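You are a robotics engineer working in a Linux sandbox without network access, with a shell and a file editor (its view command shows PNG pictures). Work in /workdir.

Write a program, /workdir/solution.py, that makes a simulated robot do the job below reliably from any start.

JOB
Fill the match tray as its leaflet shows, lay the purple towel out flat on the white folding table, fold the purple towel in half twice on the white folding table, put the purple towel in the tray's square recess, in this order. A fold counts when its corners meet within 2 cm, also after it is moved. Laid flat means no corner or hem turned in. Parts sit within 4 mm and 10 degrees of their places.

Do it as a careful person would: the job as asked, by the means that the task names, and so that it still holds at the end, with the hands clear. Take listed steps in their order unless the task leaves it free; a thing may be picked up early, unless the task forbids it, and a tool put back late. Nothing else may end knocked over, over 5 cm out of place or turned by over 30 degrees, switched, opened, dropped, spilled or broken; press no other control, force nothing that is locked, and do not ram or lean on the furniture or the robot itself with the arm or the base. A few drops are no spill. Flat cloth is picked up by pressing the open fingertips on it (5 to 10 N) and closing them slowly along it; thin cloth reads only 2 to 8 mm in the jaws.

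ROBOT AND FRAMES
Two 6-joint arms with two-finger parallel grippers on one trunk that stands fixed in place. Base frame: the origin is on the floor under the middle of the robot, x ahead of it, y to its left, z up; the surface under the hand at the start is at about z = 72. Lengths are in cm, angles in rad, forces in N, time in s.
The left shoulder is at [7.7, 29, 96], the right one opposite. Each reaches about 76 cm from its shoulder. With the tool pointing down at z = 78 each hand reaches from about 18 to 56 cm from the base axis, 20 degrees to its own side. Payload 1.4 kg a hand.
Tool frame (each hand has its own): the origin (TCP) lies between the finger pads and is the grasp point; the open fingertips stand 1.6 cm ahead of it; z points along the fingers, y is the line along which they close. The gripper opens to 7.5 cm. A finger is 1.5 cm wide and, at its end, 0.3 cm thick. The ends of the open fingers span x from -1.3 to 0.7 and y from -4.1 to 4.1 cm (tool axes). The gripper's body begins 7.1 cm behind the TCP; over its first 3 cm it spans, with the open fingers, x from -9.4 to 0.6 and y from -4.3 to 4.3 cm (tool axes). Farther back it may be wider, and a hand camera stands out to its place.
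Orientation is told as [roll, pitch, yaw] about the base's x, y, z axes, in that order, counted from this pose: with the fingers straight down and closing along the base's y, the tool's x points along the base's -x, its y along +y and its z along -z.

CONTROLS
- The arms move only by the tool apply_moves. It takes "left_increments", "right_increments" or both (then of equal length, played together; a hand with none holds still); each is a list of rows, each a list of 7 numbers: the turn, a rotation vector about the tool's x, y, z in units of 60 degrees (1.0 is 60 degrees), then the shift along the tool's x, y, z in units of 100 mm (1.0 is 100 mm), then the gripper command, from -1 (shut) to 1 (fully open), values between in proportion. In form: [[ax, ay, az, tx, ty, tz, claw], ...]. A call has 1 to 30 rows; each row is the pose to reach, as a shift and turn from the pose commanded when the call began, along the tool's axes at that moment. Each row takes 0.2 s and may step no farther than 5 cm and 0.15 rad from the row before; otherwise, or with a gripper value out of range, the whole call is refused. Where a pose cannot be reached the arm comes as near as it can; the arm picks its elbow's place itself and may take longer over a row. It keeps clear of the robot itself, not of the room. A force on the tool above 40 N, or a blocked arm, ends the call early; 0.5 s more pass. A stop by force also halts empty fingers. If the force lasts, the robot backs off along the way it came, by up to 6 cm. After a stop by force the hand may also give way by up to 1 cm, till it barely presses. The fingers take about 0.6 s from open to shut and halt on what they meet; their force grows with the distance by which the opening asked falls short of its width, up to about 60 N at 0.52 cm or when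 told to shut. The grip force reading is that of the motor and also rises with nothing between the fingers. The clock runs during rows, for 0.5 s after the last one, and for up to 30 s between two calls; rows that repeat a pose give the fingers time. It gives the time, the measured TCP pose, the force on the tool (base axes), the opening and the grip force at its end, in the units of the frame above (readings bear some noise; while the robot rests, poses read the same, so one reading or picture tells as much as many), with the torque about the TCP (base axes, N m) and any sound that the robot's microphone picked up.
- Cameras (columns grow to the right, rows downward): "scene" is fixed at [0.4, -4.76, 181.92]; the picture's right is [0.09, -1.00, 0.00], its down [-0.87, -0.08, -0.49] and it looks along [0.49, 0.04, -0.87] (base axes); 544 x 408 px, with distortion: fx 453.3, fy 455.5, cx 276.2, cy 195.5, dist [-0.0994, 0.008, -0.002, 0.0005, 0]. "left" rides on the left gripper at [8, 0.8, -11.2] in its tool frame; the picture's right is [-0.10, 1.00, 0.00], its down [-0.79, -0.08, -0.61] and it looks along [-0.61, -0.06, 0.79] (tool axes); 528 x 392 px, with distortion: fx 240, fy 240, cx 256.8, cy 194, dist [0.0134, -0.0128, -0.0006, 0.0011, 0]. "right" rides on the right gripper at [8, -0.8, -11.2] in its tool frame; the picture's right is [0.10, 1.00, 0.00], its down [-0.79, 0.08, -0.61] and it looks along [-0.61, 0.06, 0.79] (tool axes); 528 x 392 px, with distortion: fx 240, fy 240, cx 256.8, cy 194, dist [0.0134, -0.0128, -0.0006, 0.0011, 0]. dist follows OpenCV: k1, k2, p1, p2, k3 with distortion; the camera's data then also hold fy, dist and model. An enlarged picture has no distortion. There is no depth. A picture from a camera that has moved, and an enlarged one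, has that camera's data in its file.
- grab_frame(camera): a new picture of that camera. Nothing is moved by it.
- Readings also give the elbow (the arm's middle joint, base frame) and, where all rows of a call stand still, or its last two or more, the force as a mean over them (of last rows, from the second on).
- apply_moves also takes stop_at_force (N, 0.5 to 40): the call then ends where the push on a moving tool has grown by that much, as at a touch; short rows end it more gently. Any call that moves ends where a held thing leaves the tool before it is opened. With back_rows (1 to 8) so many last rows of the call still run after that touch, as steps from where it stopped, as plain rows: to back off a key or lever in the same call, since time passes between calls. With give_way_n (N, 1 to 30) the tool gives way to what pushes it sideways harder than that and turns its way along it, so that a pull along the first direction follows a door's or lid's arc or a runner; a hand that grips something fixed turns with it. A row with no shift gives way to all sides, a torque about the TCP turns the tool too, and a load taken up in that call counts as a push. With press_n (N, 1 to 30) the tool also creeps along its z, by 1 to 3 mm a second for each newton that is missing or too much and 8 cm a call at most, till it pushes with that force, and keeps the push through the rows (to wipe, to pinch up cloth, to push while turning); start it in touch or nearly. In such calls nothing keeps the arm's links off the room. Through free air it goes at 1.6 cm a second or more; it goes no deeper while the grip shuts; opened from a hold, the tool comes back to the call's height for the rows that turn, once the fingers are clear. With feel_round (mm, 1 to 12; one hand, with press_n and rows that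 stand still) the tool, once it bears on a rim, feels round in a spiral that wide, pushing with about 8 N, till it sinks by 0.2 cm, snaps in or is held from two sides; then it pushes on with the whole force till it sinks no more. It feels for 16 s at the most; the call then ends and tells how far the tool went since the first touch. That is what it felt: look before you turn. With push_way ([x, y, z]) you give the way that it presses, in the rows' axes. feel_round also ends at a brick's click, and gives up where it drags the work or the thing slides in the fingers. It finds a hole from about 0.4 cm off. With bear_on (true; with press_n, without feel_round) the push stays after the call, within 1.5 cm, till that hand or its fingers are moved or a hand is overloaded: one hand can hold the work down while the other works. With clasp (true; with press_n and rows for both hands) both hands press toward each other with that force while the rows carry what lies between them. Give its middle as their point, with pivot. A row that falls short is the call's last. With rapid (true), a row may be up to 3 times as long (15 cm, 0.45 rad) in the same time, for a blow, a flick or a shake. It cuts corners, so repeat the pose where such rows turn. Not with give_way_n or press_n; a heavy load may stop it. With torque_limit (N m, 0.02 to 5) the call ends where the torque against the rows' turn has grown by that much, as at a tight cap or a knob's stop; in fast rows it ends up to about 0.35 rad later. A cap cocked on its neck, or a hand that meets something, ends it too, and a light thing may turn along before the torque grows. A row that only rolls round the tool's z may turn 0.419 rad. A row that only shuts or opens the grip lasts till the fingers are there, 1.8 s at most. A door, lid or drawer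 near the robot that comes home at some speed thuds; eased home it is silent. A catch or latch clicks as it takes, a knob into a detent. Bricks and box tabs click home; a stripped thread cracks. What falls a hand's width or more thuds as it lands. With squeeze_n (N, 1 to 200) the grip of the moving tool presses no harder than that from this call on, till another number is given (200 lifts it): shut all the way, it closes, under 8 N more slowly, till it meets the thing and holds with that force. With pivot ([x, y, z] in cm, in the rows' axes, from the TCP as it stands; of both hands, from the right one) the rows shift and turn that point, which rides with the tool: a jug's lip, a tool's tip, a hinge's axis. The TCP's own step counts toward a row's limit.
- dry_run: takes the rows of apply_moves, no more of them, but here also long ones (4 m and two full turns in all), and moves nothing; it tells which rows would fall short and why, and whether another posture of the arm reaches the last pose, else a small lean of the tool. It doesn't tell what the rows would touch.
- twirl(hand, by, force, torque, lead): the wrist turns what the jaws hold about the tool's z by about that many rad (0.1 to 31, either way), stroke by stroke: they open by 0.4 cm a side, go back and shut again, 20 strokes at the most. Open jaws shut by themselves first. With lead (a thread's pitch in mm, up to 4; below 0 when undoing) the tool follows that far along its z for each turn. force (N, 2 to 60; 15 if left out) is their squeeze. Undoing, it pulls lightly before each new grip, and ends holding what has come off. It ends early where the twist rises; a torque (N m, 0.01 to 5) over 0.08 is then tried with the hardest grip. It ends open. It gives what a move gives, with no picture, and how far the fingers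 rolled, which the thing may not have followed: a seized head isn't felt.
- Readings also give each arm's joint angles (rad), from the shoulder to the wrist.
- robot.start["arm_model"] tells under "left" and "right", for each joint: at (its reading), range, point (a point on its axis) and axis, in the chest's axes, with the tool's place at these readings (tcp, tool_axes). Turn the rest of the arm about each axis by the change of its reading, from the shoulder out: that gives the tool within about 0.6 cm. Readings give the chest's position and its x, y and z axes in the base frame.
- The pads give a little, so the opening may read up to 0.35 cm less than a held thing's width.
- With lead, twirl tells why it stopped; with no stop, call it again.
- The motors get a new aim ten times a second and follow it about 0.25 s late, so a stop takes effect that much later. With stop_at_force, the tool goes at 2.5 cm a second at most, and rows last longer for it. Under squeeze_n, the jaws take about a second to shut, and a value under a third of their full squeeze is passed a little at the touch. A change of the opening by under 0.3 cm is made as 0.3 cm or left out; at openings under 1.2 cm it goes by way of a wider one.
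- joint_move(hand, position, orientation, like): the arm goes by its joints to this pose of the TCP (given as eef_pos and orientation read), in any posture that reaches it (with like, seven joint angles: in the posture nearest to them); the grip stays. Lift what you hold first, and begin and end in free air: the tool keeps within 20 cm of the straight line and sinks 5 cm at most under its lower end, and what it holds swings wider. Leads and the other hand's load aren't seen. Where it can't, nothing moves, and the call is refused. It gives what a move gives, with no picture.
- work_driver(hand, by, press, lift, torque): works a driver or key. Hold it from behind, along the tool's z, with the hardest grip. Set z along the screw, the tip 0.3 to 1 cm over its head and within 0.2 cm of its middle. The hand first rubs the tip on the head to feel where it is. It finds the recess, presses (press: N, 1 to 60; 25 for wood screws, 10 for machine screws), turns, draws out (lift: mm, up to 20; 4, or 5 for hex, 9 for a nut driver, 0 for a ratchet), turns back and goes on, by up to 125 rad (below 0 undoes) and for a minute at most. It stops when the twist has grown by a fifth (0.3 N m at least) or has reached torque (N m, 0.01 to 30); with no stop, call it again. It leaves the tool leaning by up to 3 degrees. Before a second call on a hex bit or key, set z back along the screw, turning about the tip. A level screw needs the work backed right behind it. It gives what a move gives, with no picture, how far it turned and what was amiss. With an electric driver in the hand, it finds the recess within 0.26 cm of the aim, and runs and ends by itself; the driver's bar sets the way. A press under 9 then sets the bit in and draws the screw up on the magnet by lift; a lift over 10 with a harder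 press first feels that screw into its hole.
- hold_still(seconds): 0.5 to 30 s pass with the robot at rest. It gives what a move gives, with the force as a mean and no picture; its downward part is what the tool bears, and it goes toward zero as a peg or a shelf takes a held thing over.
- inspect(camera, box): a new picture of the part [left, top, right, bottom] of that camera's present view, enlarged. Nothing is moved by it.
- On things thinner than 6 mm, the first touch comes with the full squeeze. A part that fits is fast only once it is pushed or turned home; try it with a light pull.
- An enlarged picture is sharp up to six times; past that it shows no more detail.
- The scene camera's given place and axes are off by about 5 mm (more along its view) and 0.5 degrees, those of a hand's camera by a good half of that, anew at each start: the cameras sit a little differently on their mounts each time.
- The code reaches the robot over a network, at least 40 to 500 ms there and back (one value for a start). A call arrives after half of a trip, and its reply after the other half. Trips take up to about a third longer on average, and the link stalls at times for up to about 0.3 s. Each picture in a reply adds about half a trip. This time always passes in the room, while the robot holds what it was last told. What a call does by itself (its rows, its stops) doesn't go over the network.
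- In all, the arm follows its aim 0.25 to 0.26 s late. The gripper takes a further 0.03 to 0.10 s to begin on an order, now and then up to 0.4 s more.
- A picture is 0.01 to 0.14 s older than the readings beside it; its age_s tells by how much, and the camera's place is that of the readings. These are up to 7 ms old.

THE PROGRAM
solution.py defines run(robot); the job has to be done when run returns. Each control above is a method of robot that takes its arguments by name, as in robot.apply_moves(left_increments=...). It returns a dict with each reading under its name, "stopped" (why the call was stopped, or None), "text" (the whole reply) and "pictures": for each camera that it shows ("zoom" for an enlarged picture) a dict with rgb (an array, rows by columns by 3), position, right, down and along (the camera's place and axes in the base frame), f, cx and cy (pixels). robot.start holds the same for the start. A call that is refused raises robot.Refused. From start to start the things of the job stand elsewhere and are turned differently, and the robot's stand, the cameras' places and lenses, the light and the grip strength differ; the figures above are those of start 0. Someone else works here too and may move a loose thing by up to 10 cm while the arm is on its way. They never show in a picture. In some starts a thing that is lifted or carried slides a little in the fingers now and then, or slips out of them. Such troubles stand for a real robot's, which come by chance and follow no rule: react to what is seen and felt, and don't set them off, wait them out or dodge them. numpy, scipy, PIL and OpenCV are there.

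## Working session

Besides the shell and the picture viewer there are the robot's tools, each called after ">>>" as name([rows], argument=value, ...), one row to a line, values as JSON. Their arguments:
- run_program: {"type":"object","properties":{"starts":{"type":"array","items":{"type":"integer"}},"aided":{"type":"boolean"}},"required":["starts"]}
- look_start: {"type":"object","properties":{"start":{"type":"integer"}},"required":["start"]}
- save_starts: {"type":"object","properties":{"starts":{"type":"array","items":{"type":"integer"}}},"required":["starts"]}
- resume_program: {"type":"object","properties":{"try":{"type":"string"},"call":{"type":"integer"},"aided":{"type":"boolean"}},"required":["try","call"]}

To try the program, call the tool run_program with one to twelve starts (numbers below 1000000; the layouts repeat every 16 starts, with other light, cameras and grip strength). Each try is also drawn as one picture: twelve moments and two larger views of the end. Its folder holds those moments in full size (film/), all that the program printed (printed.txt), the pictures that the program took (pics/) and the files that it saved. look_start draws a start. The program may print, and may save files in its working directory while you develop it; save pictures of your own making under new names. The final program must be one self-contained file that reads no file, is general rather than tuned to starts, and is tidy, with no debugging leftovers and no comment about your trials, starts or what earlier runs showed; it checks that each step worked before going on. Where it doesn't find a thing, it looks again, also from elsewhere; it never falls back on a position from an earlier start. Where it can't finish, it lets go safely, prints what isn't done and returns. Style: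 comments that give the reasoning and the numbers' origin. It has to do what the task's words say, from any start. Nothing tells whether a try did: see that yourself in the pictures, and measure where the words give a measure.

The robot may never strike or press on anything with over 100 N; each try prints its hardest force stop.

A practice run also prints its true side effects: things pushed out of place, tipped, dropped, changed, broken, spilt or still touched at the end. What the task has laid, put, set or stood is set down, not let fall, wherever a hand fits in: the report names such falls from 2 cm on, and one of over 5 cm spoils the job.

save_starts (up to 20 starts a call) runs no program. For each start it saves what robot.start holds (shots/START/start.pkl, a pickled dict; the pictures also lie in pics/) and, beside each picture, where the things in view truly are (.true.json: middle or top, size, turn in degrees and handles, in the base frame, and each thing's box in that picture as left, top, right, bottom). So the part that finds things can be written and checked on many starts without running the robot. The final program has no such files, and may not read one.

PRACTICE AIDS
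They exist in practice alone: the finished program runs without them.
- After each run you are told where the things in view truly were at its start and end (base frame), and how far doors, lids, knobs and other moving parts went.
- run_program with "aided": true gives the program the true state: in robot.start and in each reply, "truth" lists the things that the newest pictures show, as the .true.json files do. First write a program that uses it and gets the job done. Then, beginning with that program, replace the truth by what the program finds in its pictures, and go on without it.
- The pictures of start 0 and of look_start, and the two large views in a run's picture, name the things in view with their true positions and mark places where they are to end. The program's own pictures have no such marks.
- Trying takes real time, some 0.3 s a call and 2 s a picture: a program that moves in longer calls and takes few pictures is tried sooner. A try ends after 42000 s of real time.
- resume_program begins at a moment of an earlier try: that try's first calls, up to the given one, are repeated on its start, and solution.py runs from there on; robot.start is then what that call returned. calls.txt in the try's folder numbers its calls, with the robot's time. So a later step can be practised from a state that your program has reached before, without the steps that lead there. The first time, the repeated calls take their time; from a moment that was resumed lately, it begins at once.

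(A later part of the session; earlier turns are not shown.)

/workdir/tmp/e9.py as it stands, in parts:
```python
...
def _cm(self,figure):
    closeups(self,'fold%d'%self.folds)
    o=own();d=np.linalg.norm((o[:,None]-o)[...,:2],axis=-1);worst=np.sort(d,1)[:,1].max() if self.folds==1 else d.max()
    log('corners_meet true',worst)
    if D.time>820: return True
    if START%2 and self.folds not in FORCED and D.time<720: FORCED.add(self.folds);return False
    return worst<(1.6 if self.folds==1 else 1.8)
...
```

>>> run_program(starts=[112,113,115,116,117,118,119,121,123,124,125,126], aided=true)

```text
start 112: the program ran to its end; ended at 942 s after 516 calls; force stops 0; side effects: none; picture: runs/026_start112/film.png
truly, at the start (base frame, cm): red match ball middle [26.0, -6.0, 75.8], turned -90.0 degrees; yellow match ball middle [34.0, -6.0, 75.8], turned -90.0 degrees; white match ball middle [45.7, -13.1, 75.1], turned 39.0 degrees; blue match chalk middle [39.4, 4.0, 73.3], turned 36.0 degrees; green match chalk middle [32.9, 8.9, 73.3], turned 24.0 degrees; sand shot timer middle [45.0, 11.8, 74.5], turned -7.0 degrees; capped tip pick middle [35.3, -14.7, 74.1], turned 19.0 degrees; round tip shaper middle [51.2, 8.2, 73.5], turned -161.0 degrees; purple towel middle [57.7, -1.8, 74.1], its own corners [[52.9, -2.4, 72.4], [56.5, -10.9, 72.5], [62.8, -9.4, 72.3], [62.6, 9.3, 72.8]], 36% lying open; white folding table top [54.0, 30.0, 72.0], turned -90.0 degrees; tray's square recess top [33.0, -29.9, 72.4], turned -90.0 degrees; black ball rest middle [34.0, -6.0, 72.6], turned -90.0 degrees; wooden match tray middle [39.5, -29.9, 72.9], turned -90.0 degrees
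truly, at the end (base frame, cm): red match ball middle [46.3, -29.9, 75.9], turned 74.0 degrees; yellow match ball middle [46.3, -36.9, 75.9], turned 165.0 degrees; white match ball middle [46.3, -22.9, 75.9], turned 24.0 degrees; capped tip pick middle [53.2, -34.0, 74.5], turned -70.0 degrees; round tip shaper middle [53.3, -38.1, 73.9], turned -116.0 degrees; purple towel middle [44.1, 15.6, 72.5], its own corners [[52.1, -0.1, 72.4], [49.9, 24.4, 72.3], [38.8, 31.9, 72.4], [28.2, 8.5, 72.3]], 85% lying open; white folding table top [54.0, 30.0, 72.0], turned -90.0 degrees; tray's square recess top [33.0, -29.9, 72.4], turned -90.0 degrees; green t-shirt middle [36.9, 62.0, 75.5], its own corners (two of the hem, then the upper outer ends) [[28.8, 62.5, 72.2], [36.4, 64.3, 72.1], [38.5, 52.2, 72.1], [30.8, 69.3, 72.3]], the middle of its top edge [46.1, 56.7, 72.2], 17% lying open; wooden match tray middle [39.5, -29.9, 72.9], turned -90.0 degrees
Stopped, because dev cap. Not done: lay the towel flat, fold it in half, fold it in half again, put it in the recess.
maxH 34.65 max3 34.65

start 113: the program ran to its end; ended at 961 s after 488 calls; force stops 0; side effects: none; picture: runs/026_start113/film.png
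truly, at the start (base frame, cm): red match ball middle [29.0, -11.8, 75.8], turned -89.0 degrees; yellow match ball middle [37.0, -11.7, 75.8], turned -89.0 degrees; white match ball middle [42.1, 8.8, 75.1], turned -98.0 degrees; blue match chalk middle [28.1, 1.2, 73.3], turned -21.0 degrees; green match chalk middle [31.2, -20.7, 73.3], turned -73.0 degrees; sand shot timer middle [22.7, -18.2, 74.5], turned 144.0 degrees; capped tip pick middle [49.0, -20.1, 74.1], turned -7.0 degrees; round tip shaper middle [39.4, -1.2, 73.5], turned -28.0 degrees; purple towel middle [57.8, -1.1, 73.9], its own corners [[51.2, -2.5, 72.5], [53.2, -11.8, 72.3], [59.5, -9.4, 73.4], [64.9, 8.4, 72.6]], 35% lying open; white folding table top [54.0, 25.0, 72.0], turned -90.0 degrees; tray's square recess top [33.0, -34.9, 72.4], turned -90.0 degrees; black ball rest middle [37.0, -11.7, 72.6], turned -89.0 degrees; wooden match tray middle [39.5, -34.9, 72.9], turned -90.0 degrees
truly, at the end (base frame, cm): red match ball middle [46.3, -34.9, 75.9], turned 167.0 degrees; yellow match ball middle [46.3, -41.9, 75.9], turned -179.0 degrees; white match ball middle [46.3, -27.9, 75.9], turned -143.0 degrees; blue match chalk middle [53.2, -26.4, 73.7], turned -90.0 degrees; green match chalk middle [53.3, -30.9, 73.7], turned -1.0 degrees; sand shot timer middle [53.4, -35.1, 74.9], turned 10.0 degrees; capped tip pick middle [53.3, -39.0, 74.5], turned -98.0 degrees; round tip shaper middle [53.3, -43.2, 73.9], turned 169.0 degrees; purple towel middle [40.2, 9.2, 72.3], its own corners [[27.6, -2.8, 73.7], [52.6, -3.7, 72.3], [52.7, 21.9, 73.1], [27.3, 21.8, 72.4]], 100% lying open; white folding table top [54.0, 25.0, 72.0], turned -90.0 degrees; tray's square recess top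 [33.0, -34.9, 72.4], turned -90.0 degrees; green t-shirt middle [36.9, 57.0, 75.5], its own corners (two of the hem, then the upper outer ends) [[28.8, 57.5, 72.2], [36.4, 59.3, 72.1], [38.5, 47.2, 72.1], [30.8, 64.3, 72.3]], the middle of its top edge [46.1, 51.7, 72.2], 17% lying open; wooden match tray middle [39.5, -34.9, 72.9], turned -90.0 degrees
Stopped, because dev cap. Not done: lay the towel flat, fold it in half, fold it in half again, put it in the recess.
maxH 35.92 max3 35.92

start 115: the program ran to its end; ended at 975 s after 534 calls; force stops 0; side effects: none; picture: runs/026_start115/film.png
truly, at the start (base frame, cm): red match ball middle [21.0, 4.0, 75.8], turned -90.0 degrees; yellow match ball middle [29.0, 4.0, 75.8], turned -90.0 degrees; white match ball middle [26.0, 20.7, 75.1], turned 10.0 degrees; blue match chalk middle [17.5, -4.0, 73.3], turned -117.0 degrees; green match chalk middle [56.3, -2.7, 73.3], turned -47.0 degrees; sand shot timer middle [56.0, 22.7, 74.5], turned -58.0 degrees; capped tip pick middle [22.6, -2.6, 74.1], turned 118.0 degrees; round tip shaper middle [36.6, 11.9, 73.5], turned 70.0 degrees; purple towel middle [54.8, 10.0, 73.9], its own corners [[48.2, 9.1, 72.3], [53.5, 2.0, 72.4], [57.9, 1.8, 72.6], [60.2, 23.8, 72.8]], 39% lying open; white folding table top [49.0, 40.0, 72.0], turned -90.0 degrees; tray's square recess top [28.0, -19.9, 72.4], turned -90.0 degrees; black ball rest middle [29.0, 4.0, 72.6], turned -90.0 degrees; wooden match tray middle [34.5, -19.9, 72.9], turned -90.0 degrees; match tray leaflet middle [74.0, -10.8, 85.3], turned -92.0 degrees
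truly, at the end (base frame, cm): red match ball middle [41.3, -19.9, 75.9], turned -15.0 degrees; yellow match ball middle [41.3, -26.9, 75.9], turned 150.0 degrees; white match ball middle [41.3, -12.9, 75.9], turned -34.0 degrees; blue match chalk middle [48.3, -11.5, 73.7], turned 180.0 degrees; green match chalk middle [48.2, -15.8, 73.7], turned 0.0 degrees; sand shot timer middle [48.3, -20.1, 74.9], turned -89.0 degrees; capped tip pick middle [48.2, -24.0, 74.5], turned -33.0 degrees; round tip shaper middle [48.2, -28.2, 73.9], turned -51.0 degrees; purple towel middle [27.6, -19.9, 73.6], its own corners [[21.6, -13.6, 72.7], [21.5, -14.6, 74.9], [22.3, -12.9, 74.1], [21.9, -13.2, 73.6]], 27% lying open; white folding table top [49.0, 40.0, 72.0], turned -90.0 degrees; tray's square recess top [28.0, -19.9, 72.4], turned -90.0 degrees; green t-shirt middle [31.9, 72.0, 75.5], its own corners (two of the hem, then the upper outer ends) [[23.8, 72.5, 72.2], [31.4, 74.3, 72.1], [33.5, 62.2, 72.1], [25.8, 79.3, 72.3]], the middle of its top edge [41.1, 66.7, 72.2], 17% lying open
The job is done.
maxH 1.88 max3 2.42

start 116: the program ran to its end; ended at 637 s after 360 calls; force stops 0; side effects: none; picture: runs/026_start116/film.png
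truly, at the start (base frame, cm): red match ball middle [26.0, -6.0, 75.8], turned -90.0 degrees; yellow match ball middle [34.0, -6.0, 75.8], turned -90.0 degrees; white match ball middle [44.7, -11.8, 75.1], turned -9.0 degrees; blue match chalk middle [25.7, 9.4, 73.3], turned -170.0 degrees; green match chalk middle [26.9, 4.0, 73.3], turned 47.0 degrees; sand shot timer middle [36.0, 4.0, 74.5], turned 8.0 degrees; capped tip pick middle [25.6, -13.5, 74.1], turned -20.0 degrees; round tip shaper middle [34.4, -12.9, 73.5], turned -36.0 degrees; purple towel middle [58.7, -4.6, 73.8], its own corners [[51.8, -5.5, 72.4], [57.3, -12.7, 72.4], [62.6, -12.3, 72.3], [63.9, 9.1, 72.7]], 41% lying open; white folding table top [54.0, 30.0, 72.0], turned -90.0 degrees; tray's square recess top [33.0, -29.9, 72.4], turned -90.0 degrees; black ball rest middle [34.0, -6.0, 72.6], turned -90.0 degrees; wooden match tray middle [39.5, -29.9, 72.9], turned -90.0 degrees
truly, at the end (base frame, cm): red match ball middle [46.3, -29.9, 75.9], turned -150.0 degrees; yellow match ball middle [46.3, -36.9, 75.9], turned 165.0 degrees; white match ball middle [46.3, -22.9, 75.9], turned -23.0 degrees; blue match chalk middle [53.2, -21.3, 73.7], turned 90.0 degrees; green match chalk middle [53.2, -25.9, 73.7], turned 90.0 degrees; sand shot timer middle [53.4, -30.2, 74.9], turned -82.0 degrees; capped tip pick middle [53.2, -34.0, 74.5], turned -141.0 degrees; round tip shaper middle [53.3, -38.2, 73.9], turned -140.0 degrees; purple towel middle [32.7, -28.9, 73.6], its own corners [[26.9, -23.6, 74.6], [27.2, -21.7, 73.8], [27.3, -22.0, 73.2], [27.1, -22.2, 72.7]], 27% lying open; white folding table top [54.0, 30.0, 72.0], turned -90.0 degrees; tray's square recess top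 [33.0, -29.9, 72.4], turned -90.0 degrees; green t-shirt middle [36.9, 62.0, 75.5], its own corners (two of the hem, then the upper outer ends) [[28.8, 62.5, 72.2], [36.4, 64.3, 72.1], [38.5, 52.2, 72.1], [30.8, 69.3, 72.3]], the middle of its top edge [46.1, 56.7, 72.2], 17% lying open; wooden match tray middle [39.5, -29.9, 72.9], turned -90.0 degrees
The job is done.
maxH 1.92 max3 2.37

start 117: the program ran to its end; ended at 920 s after 500 calls; force stops 0; side effects: none; picture: runs/026_start117/film.png
truly, at the start (base frame, cm): red match ball middle [21.0, -11.0, 75.8], turned -90.0 degrees; yellow match ball middle [28.7, -18.0, 75.1], turned 3.0 degrees; white match ball middle [43.7, -10.0, 75.1], turned -14.0 degrees; blue match chalk middle [18.2, 7.3, 73.3], turned -127.0 degrees; green match chalk middle [24.4, -0.5, 73.3], turned 61.0 degrees; sand shot timer middle [35.4, -17.7, 74.5], turned -98.0 degrees; capped tip pick middle [30.8, 1.4, 74.1], turned 61.0 degrees; round tip shaper middle [42.4, -18.8, 73.5], turned -80.0 degrees; purple towel middle [53.7, -7.1, 73.9], its own corners [[48.2, -7.6, 72.4], [53.3, -16.6, 72.5], [58.4, -14.7, 72.3], [57.6, 4.3, 72.8]], 36% lying open; white folding table top [49.0, 25.0, 72.0], turned -90.0 degrees; tray's square recess top [28.0, -34.9, 72.4], turned -90.0 degrees; black ball rest middle [29.0, -11.0, 72.6], turned -90.0 degrees; wooden match tray middle [34.5, -34.9, 72.9], turned -90.0 degrees
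truly, at the end (base frame, cm): red match ball middle [41.3, -34.9, 75.9], turned -180.0 degrees; yellow match ball middle [41.3, -41.9, 75.9], turned -102.0 degrees; white match ball middle [41.3, -27.9, 75.9], turned -47.0 degrees; blue match chalk middle [48.3, -26.5, 73.7], turned -90.0 degrees; green match chalk middle [48.3, -30.9, 73.7], turned -90.0 degrees; sand shot timer middle [48.2, -35.2, 74.9], turned -174.0 degrees; capped tip pick middle [48.3, -39.0, 74.5], turned -45.0 degrees; round tip shaper middle [48.2, -43.2, 73.9], turned -154.0 degrees; purple towel middle [39.3, 9.4, 72.3], its own corners [[26.5, -3.3, 72.3], [52.2, -2.9, 72.3], [52.0, 21.6, 73.1], [26.9, 22.4, 72.3]], 99% lying open; white folding table top [49.0, 25.0, 72.0], turned -90.0 degrees; tray's square recess top [28.0, -34.9, 72.4], turned -90.0 degrees; green t-shirt middle [31.9, 57.0, 75.5], its own corners (two of the hem, then the upper outer ends) [[23.8, 57.5, 72.2], [31.4, 59.3, 72.1], [33.5, 47.2, 72.1], [25.8, 64.3, 72.3]], the middle of its top edge [41.1, 51.7, 72.2], 17% lying open; wooden match tray middle [34.5, -34.9, 72.9], turned -90.0 degrees; folded green t-shirt middle [32.3, 86.5, 75.1], turned -89.0 degrees; folded green t-shirt middle [33.2, 85.8, 73.0], turned -91.0 degrees
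Stopped, because dev cap. Not done: lay the towel flat, fold it in half, fold it in half again, put it in the recess.
maxH 35.78 max3 35.78

start 118: the program ran to its end; ended at 954 s after 552 calls; force stops 0; side effects: none; picture: runs/026_start118/film.png
truly, at the start (base frame, cm): red match ball middle [27.9, 10.9, 75.1], turned -159.0 degrees; yellow match ball middle [34.0, -6.0, 75.8], turned -90.0 degrees; white match ball middle [42.0, -6.0, 75.8], turned -90.0 degrees; blue match chalk middle [25.2, -12.6, 73.3], turned 175.0 degrees; green match chalk middle [47.4, -14.2, 73.3], turned 49.0 degrees; sand shot timer middle [37.2, 1.3, 74.5], turned -72.0 degrees; capped tip pick middle [42.0, -13.1, 74.1], turned -145.0 degrees; round tip shaper middle [35.7, 10.6, 73.5], turned -54.0 degrees; purple towel middle [59.9, -3.0, 73.9], its own corners [[53.3, -4.0, 72.3], [58.6, -11.1, 72.3], [62.7, -11.3, 72.7], [65.3, 10.8, 72.8]], 39% lying open; white folding table top [54.0, 30.0, 72.0], turned -90.0 degrees; tray's square recess top [33.0, -29.9, 72.4], turned -90.0 degrees; black ball rest middle [34.0, -6.0, 72.6], turned -90.0 degrees; wooden match tray middle [39.5, -29.9, 72.9], turned -90.0 degrees; match tray leaflet middle [79.3, -15.1, 85.3], turned -88.0 degrees
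truly, at the end (base frame, cm): red match ball middle [46.3, -29.9, 75.9], turned 92.0 degrees; yellow match ball middle [46.3, -36.9, 75.9], turned 165.0 degrees; white match ball middle [46.3, -22.9, 75.9], turned -104.0 degrees; blue match chalk middle [53.2, -21.3, 73.7], turned 90.0 degrees; green match chalk middle [53.3, -25.9, 73.7], turned 90.0 degrees; sand shot timer middle [53.4, -30.1, 74.9], turned -161.0 degrees; capped tip pick middle [53.2, -34.0, 74.5], turned 110.0 degrees; round tip shaper middle [53.2, -38.2, 73.9], turned -25.0 degrees; purple towel middle [31.5, 19.5, 73.1], its own corners [[32.5, 29.9, 72.3], [19.1, 16.0, 73.1], [19.3, 15.1, 72.3], [32.4, 28.9, 73.0]], 37% lying open; white folding table top [54.0, 30.0, 72.0], turned -90.0 degrees; tray's square recess top [33.0, -29.9, 72.4], turned -90.0 degrees; green t-shirt middle [36.9, 62.0, 75.5], its own corners (two of the hem, then the upper outer ends) [[28.8, 62.5, 72.2], [36.4, 64.3, 72.1], [38.5, 52.2, 72.1], [30.8, 69.3, 72.3]], the middle of its top edge [46.1, 56.7, 72.2], 17% lying open; wooden match tray middle [39.5, -29.9, 72.9], turned -90.0 degrees
Stopped, because dev cap. Not done: lay the towel flat, fold it in half, fold it in half again, put it in the recess.
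maxH 19.83 max3 19.83

start 119: the program ran to its end; ended at 939 s after 471 calls; force stops 0; side effects: none; picture: runs/026_start119/film.png
truly, at the start (base frame, cm): red match ball middle [19.5, -10.2, 75.8], turned -101.0 degrees; yellow match ball middle [27.3, -11.8, 75.8], turned -101.0 degrees; white match ball middle [19.6, 4.1, 75.1], turned 173.0 degrees; blue match chalk middle [41.7, 7.5, 73.3], turned -148.0 degrees; green match chalk middle [33.3, 8.0, 73.3], turned -46.0 degrees; sand shot timer middle [34.0, -0.4, 74.5], turned -110.0 degrees; capped tip pick middle [32.7, -19.8, 74.1], turned -4.0 degrees; round tip shaper middle [43.6, -13.3, 73.5], turned 27.0 degrees; purple towel middle [54.4, -3.6, 73.7], its own corners [[48.4, -4.5, 72.3], [53.3, -12.3, 72.4], [59.7, -11.2, 72.4], [58.3, 10.3, 72.8]], 43% lying open; white folding table top [49.0, 25.0, 72.0], turned -90.0 degrees; tray's square recess top [28.0, -34.9, 72.4], turned -90.0 degrees; black ball rest middle [27.3, -11.8, 72.6], turned -101.0 degrees; wooden match tray middle [34.5, -34.9, 72.9], turned -90.0 degrees; match tray leaflet middle [75.0, -20.9, 85.3], turned -89.0 degrees
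truly, at the end (base frame, cm): red match ball middle [41.3, -34.9, 75.9], turned -145.0 degrees; yellow match ball middle [41.3, -41.9, 75.9], turned 137.0 degrees; white match ball middle [41.3, -27.9, 75.9], turned -178.0 degrees; blue match chalk middle [48.2, -26.4, 73.7], turned -90.0 degrees; green match chalk middle [48.4, -30.9, 73.7], turned 179.0 degrees; sand shot timer middle [48.4, -35.1, 74.9], turned 159.0 degrees; capped tip pick middle [48.2, -39.1, 74.5], turned -79.0 degrees; round tip shaper middle [48.2, -43.3, 73.9], turned -64.0 degrees; purple towel middle [40.3, 9.3, 72.3], its own corners [[53.2, 22.5, 72.4], [27.5, 21.8, 72.3], [27.5, -3.5, 72.4], [53.2, -3.1, 72.3]], 100% lying open; white folding table top [49.0, 25.0, 72.0], turned -90.0 degrees; tray's square recess top [28.0, -34.9, 72.4], turned -90.0 degrees; green t-shirt middle [31.9, 57.0, 75.5], its own corners (two of the hem, then the upper outer ends) [[23.8, 57.5, 72.2], [31.4, 59.3, 72.1], [33.5, 47.2, 72.1], [25.8, 64.3, 72.3]], the middle of its top edge [41.1, 51.7, 72.2], 17% lying open; wooden match tray middle [34.5, -34.9, 72.9], turned -90.0 degrees
Stopped, because dev cap. Not done: lay the towel flat, fold it in half, fold it in half again, put it in the recess.
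maxH 36.56 max3 36.56

start 121: the program ran to its end; ended at 997 s after 532 calls; force stops 0; side effects: none; picture: runs/026_start121/film.png
truly, at the start (base frame, cm): red match ball middle [24.0, -3.4, 75.8], turned -90.0 degrees; yellow match ball middle [32.0, -3.4, 75.8], turned -90.0 degrees; white match ball middle [40.0, -3.3, 75.8], turned -90.0 degrees; blue match chalk middle [26.5, -10.1, 73.3], turned -87.0 degrees; green match chalk middle [36.9, -14.8, 73.3], turned 81.0 degrees; sand shot timer middle [49.4, 9.6, 74.5], turned 91.0 degrees; capped tip pick middle [33.2, 3.6, 74.1], turned -157.0 degrees; round tip shaper middle [59.8, -11.4, 73.5], turned -91.0 degrees; purple towel middle [57.7, -1.8, 74.1], its own corners [[52.9, -2.4, 72.4], [56.5, -10.9, 72.5], [62.8, -9.4, 72.3], [62.6, 9.3, 72.8]], 36% lying open; white folding table top [54.0, 30.0, 72.0], turned -90.0 degrees; tray's square recess top [33.0, -29.9, 72.4], turned -90.0 degrees; black ball rest middle [32.0, -3.4, 72.6], turned -90.0 degrees; wooden match tray middle [39.5, -29.9, 72.9], turned -90.0 degrees
truly, at the end (base frame, cm): red match ball middle [46.3, -29.9, 75.9], turned -150.0 degrees; yellow match ball middle [46.3, -36.9, 75.9], turned 165.0 degrees; white match ball middle [46.3, -22.9, 75.9], turned -120.0 degrees; blue match chalk middle [53.2, -21.3, 73.7], turned 180.0 degrees; green match chalk middle [53.2, -25.9, 73.7], turned -180.0 degrees; sand shot timer middle [53.3, -30.0, 74.9], turned 2.0 degrees; capped tip pick middle [53.2, -34.0, 74.5], turned -113.0 degrees; round tip shaper middle [53.2, -38.2, 74.4], turned -55.0 degrees; purple towel middle [32.5, -29.6, 73.6], its own corners [[27.1, -22.5, 73.8], [26.2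, -24.3, 74.2], [26.7, -23.1, 72.7], [27.4, -22.5, 73.2]], 27% lying open; white folding table top [54.0, 30.0, 72.0], turned -90.0 degrees; tray's square recess top [33.0, -29.9, 72.4], turned -90.0 degrees; green t-shirt middle [36.9, 62.0, 75.5], its own corners (two of the hem, then the upper outer ends) [[28.8, 62.5, 72.2], [36.4, 64.3, 72.1], [38.5, 52.2, 72.1], [30.8, 69.3, 72.3]], the middle of its top edge [46.1, 56.7, 72.2], 17% lying open; wooden match tray middle [39.5, -29.9, 72.9], turned -90.0 degrees
The job is done.
maxH 2.16 max3 2.38

start 123: the program ran to its end; ended at 914 s after 440 calls; force stops 0; side effects: none; picture: runs/026_start123/film.png
truly, at the start (base frame, cm): red match ball middle [20.1, 3.1, 75.8], turned -91.0 degrees; yellow match ball middle [28.1, 3.0, 75.8], turned -91.0 degrees; white match ball middle [36.1, 2.8, 75.8], turned -91.0 degrees; blue match chalk middle [41.7, 13.4, 73.3], turned -37.0 degrees; green match chalk middle [21.9, -3.7, 73.3], turned -94.0 degrees; sand shot timer middle [31.4, -3.3, 74.5], turned -92.0 degrees; capped tip pick middle [50.8, -6.1, 74.1], turned -13.0 degrees; round tip shaper middle [43.6, 0.2, 73.5], turned -72.0 degrees; purple towel middle [54.0, 11.7, 73.9], its own corners [[48.3, 11.2, 72.4], [53.5, 3.4, 72.4], [59.7, 4.6, 72.3], [58.1, 24.6, 72.8]], 41% lying open; white folding table top [49.0, 40.0, 72.0], turned -90.0 degrees; tray's square recess top [28.0, -19.9, 72.4], turned -90.0 degrees; wooden match tray middle [34.5, -19.9, 72.9], turned -90.0 degrees; black ball rest middle [28.1, 3.0, 72.6], turned -91.0 degrees; match tray leaflet middle [74.9, -7.4, 85.3], turned -92.0 degrees
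truly, at the end (base frame, cm): red match ball middle [41.3, -19.9, 75.9], turned -60.0 degrees; yellow match ball middle [41.3, -26.9, 75.9], turned -136.0 degrees; white match ball middle [41.3, -12.9, 75.9], turned -106.0 degrees; blue match chalk middle [48.2, -11.4, 73.7], turned -1.0 degrees; green match chalk middle [48.2, -15.9, 73.7], turned 0.0 degrees; sand shot timer middle [48.2, -20.0, 74.9], turned -76.0 degrees; capped tip pick middle [48.3, -24.0, 74.5], turned 46.0 degrees; round tip shaper middle [48.3, -28.3, 73.9], turned -163.0 degrees; purple towel middle [40.9, 23.7, 72.3], its own corners [[26.1, 12.8, 72.4], [51.6, 9.1, 72.3], [55.7, 34.4, 72.3], [30.4, 38.2, 72.3]], 100% lying open; white folding table top [49.0, 40.0, 72.0], turned -90.0 degrees; tray's square recess top [28.0, -19.9, 72.4], turned -90.0 degrees; green t-shirt middle [31.9, 72.0, 75.5], its own corners (two of the hem, then the upper outer ends) [[23.8, 72.5, 72.2], [31.4, 74.3, 72.1], [33.5, 62.2, 72.1], [25.8, 79.3, 72.3]], the middle of its top edge [41.1, 66.7, 72.2], 17% lying open
Stopped, because dev cap. Not done: lay the towel flat, fold it in half, fold it in half again, put it in the recess.
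maxH 36.64 max3 36.64

start 124: the program ran to its end; ended at 593 s after 361 calls; force stops 0; side effects: none; picture: runs/026_start124/film.png
truly, at the start (base frame, cm): red match ball middle [19.7, -15.6, 75.8], turned -89.0 degrees; yellow match ball middle [36.2, -4.8, 75.1], turned -25.0 degrees; white match ball middle [44.0, -18.5, 75.1], turned -142.0 degrees; blue match chalk middle [45.8, -25.3, 73.3], turned 113.0 degrees; green match chalk middle [26.3, -23.4, 73.3], turned -165.0 degrees; sand shot timer middle [31.3, -22.9, 74.5], turned 16.0 degrees; capped tip pick middle [24.4, 0.0, 74.1], turned -43.0 degrees; round tip shaper middle [54.4, -26.1, 73.5], turned -79.0 degrees; purple towel middle [53.2, -11.8, 74.0], its own corners [[47.9, -12.4, 72.4], [52.5, -21.3, 72.5], [57.7, -19.5, 72.3], [57.6, -0.7, 72.8]], 36% lying open; white folding table top [49.0, 20.0, 72.0], turned -90.0 degrees; tray's square recess top [28.0, -39.9, 72.4], turned -90.0 degrees; wooden match tray middle [34.5, -39.9, 72.9], turned -90.0 degrees; black ball rest middle [27.7, -15.5, 72.6], turned -89.0 degrees; match tray leaflet middle [74.1, -30.6, 85.3], turned -89.0 degrees
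truly, at the end (base frame, cm): red match ball middle [41.3, -39.9, 75.9], turned -175.0 degrees; yellow match ball middle [41.3, -46.9, 75.9], turned -132.0 degrees; white match ball middle [41.3, -32.9, 75.9], turned -156.0 degrees; blue match chalk middle [48.3, -31.3, 73.7], turned 89.0 degrees; green match chalk middle [48.3, -35.9, 73.7], turned -179.0 degrees; sand shot timer middle [48.2, -40.1, 74.9], turned -44.0 degrees; capped tip pick middle [48.3, -44.1, 74.5], turned -177.0 degrees; round tip shaper middle [48.2, -48.2, 73.9], turned -155.0 degrees; purple towel middle [28.2, -39.2, 73.6], its own corners [[22.5, -32.3, 72.8], [22.2, -34.2, 75.0], [22.5, -32.6, 74.4], [22.9, -32.1, 73.5]], 27% lying open; white folding table top [49.0, 20.0, 72.0], turned -90.0 degrees; tray's square recess top [28.0, -39.9, 72.4], turned -90.0 degrees; green t-shirt middle [31.9, 52.0, 75.5], its own corners (two of the hem, then the upper outer ends) [[23.8, 52.5, 72.2], [31.4, 54.3, 72.1], [33.5, 42.2, 72.1], [25.8, 59.3, 72.3]], the middle of its top edge [41.1, 46.7, 72.2], 17% lying open; wooden match tray middle [34.5, -39.9, 72.9], turned -90.0 degrees; folded green t-shirt middle [32.3, 81.5, 75.1], turned -89.0 degrees; folded green t-shirt middle [33.2, 80.8, 73.0], turned -91.0 degrees
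The job is done.
maxH 2.21 max3 2.92

start 125: the program ran to its end; ended at 995 s after 485 calls; force stops 1, the hardest at 40 N; side effects: none; picture: runs/026_start125/film.png
truly, at the start (base frame, cm): red match ball middle [35.2, 13.6, 75.1], turned 89.0 degrees; yellow match ball middle [34.0, -6.0, 75.8], turned -90.0 degrees; white match ball middle [42.0, -6.0, 75.8], turned -90.0 degrees; blue match chalk middle [24.1, -16.3, 73.3], turned -98.0 degrees; green match chalk middle [28.8, -14.9, 73.3], turned -20.0 degrees; sand shot timer middle [47.2, 2.6, 74.5], turned -118.0 degrees; capped tip pick middle [37.6, -14.4, 74.1], turned -85.0 degrees; round tip shaper middle [49.8, -9.6, 73.5], turned -164.0 degrees; purple towel middle [58.6, -3.7, 74.0], its own corners [[52.6, -4.9, 72.4], [57.6, -12.9, 72.3], [60.5, -12.0, 72.7], [64.7, 9.1, 72.5]], 39% lying open; white folding table top [54.0, 30.0, 72.0], turned -90.0 degrees; tray's square recess top [33.0, -29.9, 72.4], turned -90.0 degrees; black ball rest middle [34.0, -6.0, 72.6], turned -90.0 degrees; wooden match tray middle [39.5, -29.9, 72.9], turned -90.0 degrees
truly, at the end (base frame, cm): red match ball middle [46.3, -29.9, 75.9], turned -29.0 degrees; yellow match ball middle [46.3, -36.9, 75.9], turned 165.0 degrees; white match ball middle [46.3, -22.9, 75.9], turned -105.0 degrees; blue match chalk middle [53.3, -21.4, 73.7], turned 180.0 degrees; green match chalk middle [53.3, -25.9, 73.7], turned 0.0 degrees; sand shot timer middle [53.2, -30.2, 74.9], turned 137.0 degrees; capped tip pick middle [53.2, -34.0, 74.5], turned 170.0 degrees; round tip shaper middle [53.3, -38.2, 73.9], turned -102.0 degrees; purple towel middle [32.7, -29.8, 73.6], its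 own corners [[25.8, -25.5, 74.2], [27.2, -22.8, 73.8], [27.4, -23.1, 73.3], [27.1, -22.8, 72.7]], 28% lying open; white folding table top [54.0, 30.0, 72.0], turned -90.0 degrees; tray's square recess top [33.0, -29.9, 72.4], turned -90.0 degrees; green t-shirt middle [36.9, 62.0, 75.5], its own corners (two of the hem, then the upper outer ends) [[28.8, 62.5, 72.2], [36.4, 64.3, 72.1], [38.5, 52.2, 72.1], [30.8, 69.3, 72.3]], the middle of its top edge [46.1, 56.7, 72.2], 17% lying open; wooden match tray middle [39.5, -29.9, 72.9], turned -90.0 degrees
The job is done.
maxH 3.04 max3 3.35

start 126: the program ran to its end; ended at 653 s after 396 calls; force stops 0; side effects: none; picture: runs/026_start126/film.png
truly, at the start (base frame, cm): red match ball middle [25.8, -6.2, 75.8], turned -91.0 degrees; yellow match ball middle [31.8, 10.3, 75.1], turned 172.0 degrees; white match ball middle [41.8, -6.6, 75.8], turned -91.0 degrees; blue match chalk middle [36.6, 1.8, 73.3], turned 53.0 degrees; green match chalk middle [28.7, -13.5, 73.3], turned -35.0 degrees; sand shot timer middle [51.8, -15.1, 74.5], turned 147.0 degrees; capped tip pick middle [41.8, 6.4, 74.1], turned -138.0 degrees; round tip shaper middle [22.9, -15.4, 73.5], turned -80.0 degrees; purple towel middle [59.9, -3.4, 73.9], its own corners [[53.7, -4.0, 72.3], [58.5, -11.6, 72.3], [62.0, -11.4, 72.9], [65.7, 10.0, 72.8]], 39% lying open; white folding table top [54.0, 30.0, 72.0], turned -90.0 degrees; tray's square recess top [33.0, -29.9, 72.4], turned -90.0 degrees; black ball rest middle [33.8, -6.4, 72.6], turned -91.0 degrees; wooden match tray middle [39.5, -29.9, 72.9], turned -90.0 degrees
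truly, at the end (base frame, cm): red match ball middle [46.3, -29.9, 75.9], turned 150.0 degrees; yellow match ball middle [46.3, -36.9, 75.9], turned 52.0 degrees; white match ball middle [46.3, -22.9, 75.9], turned -106.0 degrees; blue match chalk middle [53.3, -21.4, 73.7], turned 0.0 degrees; green match chalk middle [53.3, -25.8, 73.7], turned 0.0 degrees; sand shot timer middle [53.4, -30.1, 74.9], turned 89.0 degrees; capped tip pick middle [53.3, -34.1, 74.5], turned 114.0 degrees; round tip shaper middle [53.2, -38.3, 73.9], turned 115.0 degrees; purple towel middle [32.9, -29.7, 73.6], its own corners [[26.0, -25.2, 74.5], [27.1, -23.0, 73.7], [27.7, -23.1, 73.2], [27.0, -23.2, 72.7]], 28% lying open; white folding table top [54.0, 30.0, 72.0], turned -90.0 degrees; tray's square recess top [33.0, -29.9, 72.4], turned -90.0 degrees; green t-shirt middle [36.9, 62.0, 75.5], its own corners (two of the hem, then the upper outer ends) [[28.8, 62.5, 72.2], [36.4, 64.3, 72.1], [38.5, 52.2, 72.1], [30.8, 69.3, 72.3]], the middle of its top edge [46.1, 56.7, 72.2], 17% lying open; wooden match tray middle [39.5, -29.9, 72.9], turned -90.0 degrees
The job is done.
maxH 2.70 max3 3.00
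```

```bash
cd /workdir; S="112 113 115 116 117 118 119 121 123 124 125 126"; python3 tmp/fo.py 026 $S 2>&1 | cut -c1-220; for s in $S; do echo "$s: $(grep -E '\] (fold|unfold|spread|stowed|find_site|corners_meet) ' runs/026_start$s/dev.txt | sed -E 's/\[ *([0-9]+)\.[0-9] +[0-9]+ (p[0-9]+)\] /\1:\2:/; s/ None//; s/ True//; s/RAISED.*/X/; s/find_site.*/site/; s/corners_meet true /cm/; s/END.*//' | tr '\n' ' ' | cut -c1-500)"; done
```

```text
112   later [ 0.0  0.0  0.0] [25.0 -4.4  0.1] [ 18.7  19.4   0.0] [  6.4  24.9   0.1] max 34.65
115 fold1 R [ 0.2  0.5  2.2] L [ 0.3 -0.1  0.6] moved [ 0.6 -0.2  0.4 -0.1]
115 fold1 R [ 0.2  0.5  2.2] L [ 0.3 -0.1  0.6] moved [ 0.6 -0.2  0.4 -0.1]
115 fold1 R [ 0.1  0.6  0.6] L [ 0.6  0.4  1.4] moved [-0.3  0.2  0.8  0.5]
115 fold1 R [ 0.1  0.6  0.6] L [ 0.6  0.4  1.4] moved [-0.3  0.2  0.8  0.5]
115   fold2 [ 0.0  0.0  2.3] [ 0.8  1.2  1.4] [ 0.2  0.2  0.9] [-0.2 -0.1  0.0] max 1.70
115   later [ 0.0  0.0  2.3] [ 0.8  1.2  1.4] [ 0.2  0.2  0.9] [-0.2 -0.1  0.0] max 1.70
115   later [ 0.0  0.0  2.6] [ 0.5  1.8  1.8] [ 0.2  1.4  1.3] [-0.1  1.0  0.4] max 1.88
115   later [ 0.0  0.0  2.6] [ 0.5  1.8  1.8] [ 0.2  1.4  1.3] [-0.1  1.0  0.4] max 1.88
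115   later [ 0.0  0.0  2.6] [ 0.5  1.8  1.8] [ 0.2  1.4  1.3] [-0.1  1.0  0.4] max 1.88
116 fold1 R [-1.0  0.8  1.2] L [ 0.2  0.0  0.6] moved [ 0.7 -0.1  0.0 -0.2]
116 fold1 R [-1.0  0.8  1.2] L [ 0.2  0.0  0.6] moved [ 0.7 -0.1  0.0 -0.2]
116   fold2 [ 0.0  0.0  1.9] [-0.6  1.1  1.0] [-0.5  0.7  0.5] [-0.5  0.5  0.0] max 1.29
116   later [ 0.0  0.0  1.9] [-0.6  1.1  1.0] [-0.5  0.7  0.5] [-0.5  0.5  0.0] max 1.29
116   later [ 0.0  0.0  2.3] [ 0.1  1.9  1.5] [ 0.2  1.6  0.9] [ 0.1  1.4  0.4] max 1.92
116   later [ 0.0  0.0  2.3] [ 0.1  1.9  1.5] [ 0.2  1.6  0.9] [ 0.1  1.4  0.4] max 1.92
116   later [ 0.0  0.0  2.3] [ 0.1  1.9  1.5] [ 0.2  1.6  0.9] [ 0.1  1.4  0.4] max 1.92
117 fold1 R [-0.4  0.4  0.8] L [ 0.1  0.1  1.0] moved [ 0.2  0.1  0.2  0.1]
117 fold1 R [-0.4  0.4  0.8] L [ 0.1  0.1  1.0] moved [ 0.2  0.1  0.2  0.1]
118 fold1 R [-0.9  1.1  0.3] L [ 0.1  0.3  1.5] moved [ 1.1 -0.2  0.5 -0.1]
118 fold1 R [-0.9  1.1  0.3] L [ 0.1  0.3  1.5] moved [ 1.1 -0.2  0.5 -0.1]
118   fold2 [ 0.0  0.0  2.4] [-0.6  0.6  1.7] [-0.3  0.6  1.0] [-0.4  0.3  0.0] max 0.86
118   later [ 0.0  0.0  0.7] [-0.1  1.0  0.0] [-10.3 -15.4   0.8] [-10.0 -16.2   0.0] max 19.83
119 fold1 R [-0.5  0.7  1.0] L [ 0.3  0.5  0.6] moved [ 0.4 -0.4  0.5  0.2]
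119 fold1 R [-0.5  0.7  1.0] L [ 0.3  0.5  0.6] moved [ 0.4 -0.4  0.5  0.2]
121 fold1 R [ 0.6  0.8  2.0] L [ 0.8  0.2  0.8] moved [ 0.6 -0.3  0.3  0.1]
121 fold1 R [ 0.6  0.8  2.0] L [ 0.8  0.2  0.8] moved [ 0.6 -0.3  0.3  0.1]
121 fold1 R [-0.7  1.5  0.4] L [ 0.7  0.6  0.7] moved [ 0.5 -0.2 -0.5 -0.3]
121 fold1 R [-0.7  1.5  0.4] L [ 0.7  0.6  0.7] moved [ 0.5 -0.2 -0.5 -0.3]
121   fold2 [ 0.0  0.0  1.7] [ 0.2  0.9  1.1] [ 0.5  1.2  0.5] [-0.2  0.5  0.0] max 1.31
121   later [ 0.0  0.0  1.7] [ 0.2  0.9  1.1] [ 0.5  1.2  0.5] [-0.2  0.5  0.0] max 1.31
121   later [ 0.0  0.0  1.9] [ 0.6  1.9  1.5] [ 0.9  2.0  0.9] [ 0.3  1.3  0.4] max 2.17
121   later [ 0.0  0.0  1.9] [ 0.6  1.9  1.5] [ 0.9  2.0  0.9] [ 0.3  1.3  0.4] max 2.17
121   later [ 0.0  0.0  1.9] [ 0.6  1.9  1.5] [ 0.9  2.0  0.9] [ 0.3  1.3  0.4] max 2.17
123 fold1 R [-1.1  1.0  1.0] L [ 0.1  0.3  0.7] moved [ 1.0 -0.3  0.6 -0.0]
123 fold1 R [-1.1  1.0  1.0] L [ 0.1  0.3  0.7] moved [ 1.0 -0.3  0.6 -0.0]
123 fold1 R [-1.3  1.2  1.4] L [ 0.3  0.2  0.6] moved [ 0.5 -0.2  0.7 -0.1]
123 fold1 R [-1.3  1.2  1.4] L [ 0.3  0.2  0.6] moved [ 0.5 -0.2  0.7 -0.1]
124 fold1 R [-0.5  0.5  0.4] L [ 0.2 -0.2  1.0] moved [ 0.3 -0.0  0.4 -0.1]
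124 fold1 R [-0.5  0.5  0.4] L [ 0.2 -0.2  1.0] moved [ 0.3 -0.0  0.4 -0.1]
124   fold2 [ 0.0  0.0  2.4] [-0.2  1.1  1.8] [-0.0  1.2  0.7] [-0.3  1.3  0.1] max 1.33
124   later [ 0.0  0.0  2.4] [-0.2  1.1  1.8] [-0.0  1.2  0.7] [-0.3  1.3  0.1] max 1.33
124   later [ 0.0  0.0  2.7] [ 0.3  1.6  2.1] [ 0.7  2.1  1.2] [ 0.3  1.9  0.5] max 2.19
124   later [ 0.0  0.0  2.7] [ 0.3  1.6  2.1] [ 0.7  2.1  1.2] [ 0.3  1.9  0.5] max 2.19
124   later [ 0.0  0.0  2.7] [ 0.3  1.6  2.1] [ 0.7  2.1  1.2] [ 0.3  1.9  0.5] max 2.19
125 fold1 R [-0.4  0.5  1.0] L [ 0.4  0.2  0.5] moved [ 0.7 -0.3 -0.3 -0.2]
125 fold1 R [-0.4  0.5  1.0] L [ 0.4  0.2  0.5] moved [ 0.7 -0.3 -0.3 -0.2]
125 fold1 R [ 0.2  0.3  1.2] L [ 0.2 -0.6  0.6] moved [ 0.3 -0.3  0.5  0.1]
125 fold1 R [ 0.2  0.3  1.2] L [ 0.2 -0.6  0.6] moved [ 0.3 -0.3  0.5  0.1]
125   fold2 [ 0.0  0.0  1.7] [ 0.8  1.6  1.0] [ 1.0  0.9  0.5] [ 0.8  1.2  0.0] max 1.81
125   later [ 0.0  0.0  1.7] [ 0.8  1.6  1.0] [ 1.0  0.9  0.5] [ 0.8  1.2  0.0] max 1.81
125   later [ 0.0  0.0  1.7] [ 0.9  1.7  1.0] [ 1.1  1.0  0.6] [ 0.9  1.2  0.0] max 1.94
125   later [ 0.0  0.0  1.9] [ 1.0  2.9  1.5] [ 1.3  2.6  1.0] [ 0.9  2.9  0.4] max 3.04
125   later [ 0.0  0.0  1.9] [ 1.0  2.9  1.5] [ 1.3  2.6  1.0] [ 0.9  2.9  0.4] max 3.04
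125   later [ 0.0  0.0  1.9] [ 1.0  2.9  1.5] [ 1.3  2.6  1.0] [ 0.9  2.9  0.4] max 3.04
126 fold1 R [ 0.4  0.4  1.4] L [ 0.9  0.4  0.7] moved [ 0.6  0.2  1.3  0.2]
126 fold1 R [ 0.4  0.4  1.4] L [ 0.9  0.4  0.7] moved [ 0.6  0.2  1.3  0.2]
126   fold2 [ 0.0  0.0  1.8] [ 0.7  1.4  0.8] [ 1.4  0.8  0.5] [ 0.4  0.6  0.0] max 1.62
126   later [ 0.0  0.0  1.8] [ 0.7  1.4  0.8] [ 1.4  0.8  0.5] [ 0.4  0.6  0.0] max 1.62
126   later [ 0.0  0.0  2.2] [ 1.0  2.3  1.4] [ 1.6  2.2  0.9] [ 0.9  2.1  0.4] max 2.71
126   later [ 0.0  0.0  2.2] [ 1.0  2.3  1.4] [ 1.6  2.2  0.9] [ 0.9  2.1  0.4] max 2.71
126   later [ 0.0  0.0  2.2] [ 1.0  2.3  1.4] [ 1.6  2.2  0.9] [ 0.9  2.1  0.4] max 2.71
112: 349:p63:site 392:p69:spread 403:p71:spread X 435:p75:spread X 501:p82:spread 560:p87:spread 618:p92:spread 699:p99:spread 762:p104:spread 861:p112:spread 935:p119:spread 
113: 350:p59:site 392:p65:spread 437:p70:spread 491:p74:spread X 558:p80:spread X 621:p85:spread 692:p92:spread 761:p97:spread 867:p104:spread 951:p111:spread 
115: 397:p57:site 462:p64:spread 522:p70:spread 572:p75:spread 614:p83:fold 629:p89:cm0.583 664:p93:unfold 711:p98:spread 759:p103:spread 829:p110:spread 872:p118:fold 887:p124:cm0.671 913:p127:fold 921:p131:cm1.697 958:p137:stowed  
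116: 372:p57:site 415:p63:spread 419:p65:spread X 487:p72:spread 532:p80:fold 548:p86:cm1.273 573:p89:fold 583:p93:cm1.3 619:p99:stowed  
117: 342:p54:site 387:p60:spread 420:p64:spread X 475:p69:spread 517:p77:fold 533:p83:cm0.566 569:p87:unfold 615:p92:spread 646:p96:spread X 698:p101:spread 746:p106:spread 795:p111:spread 842:p116:spread 912:p123:spread 
118: 403:p65:site 464:p72:spread 534:p79:spread 600:p85:spread X 659:p92:spread X 718:p97:spread 766:p102:spread 810:p110:fold 828:p116:cm1.432 852:p119:fold 888:p123:spread 949:p129:spread 
119: 394:p60:site 478:p68:spread 558:p75:spread 613:p80:spread 661:p88:fold 679:p94:cm0.86 718:p98:unfold 769:p103:spread 874:p111:spread 928:p116:spread 
121: 331:p54:site 375:p60:spread 379:p62:spread X 410:p66:spread X 476:p73:spread 525:p78:spread 571:p86:fold 587:p92:cm0.99 626:p96:unfold 672:p101:spread 720:p106:spread 770:p111:spread 842:p118:spread 888:p126:fold 905:p132:cm1.676 933:p135:fold 943:p139:cm1.304 979:p145:stowed  
123: 399:p57:site 457:p63:spread 510:p68:spread 560:p76:fold 578:p82:cm1.5 618:p86:unfold 675:p91:spread 726:p99:fold 745:p105:cm1.769 786:p109:unfold 841:p114:spread 903:p119:spread 
124: 319:p55:site 361:p61:spread 393:p65:spread X 449:p70:spread 490:p78:fold 505:p84:cm0.707 532:p87:fold 542:p91:cm1.315 578:p97:stowed  
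125: 436:p60:site 486:p66:spread 548:p71:spread 600:p79:fold 619:p85:cm0.671 660:p89:unfold 727:p94:spread 780:p99:spread 832:p107:fold 850:p113:cm0.608 881:p116:fold 892:p120:cm1.803 933:p126:cm1.942 975:p132:stowed  
126: 383:p66:site 445:p73:spread 514:p80:spread 556:p88:fold 571:p94:cm0.949 594:p97:fold 602:p101:cm1.612 636:p107:stowed  
```

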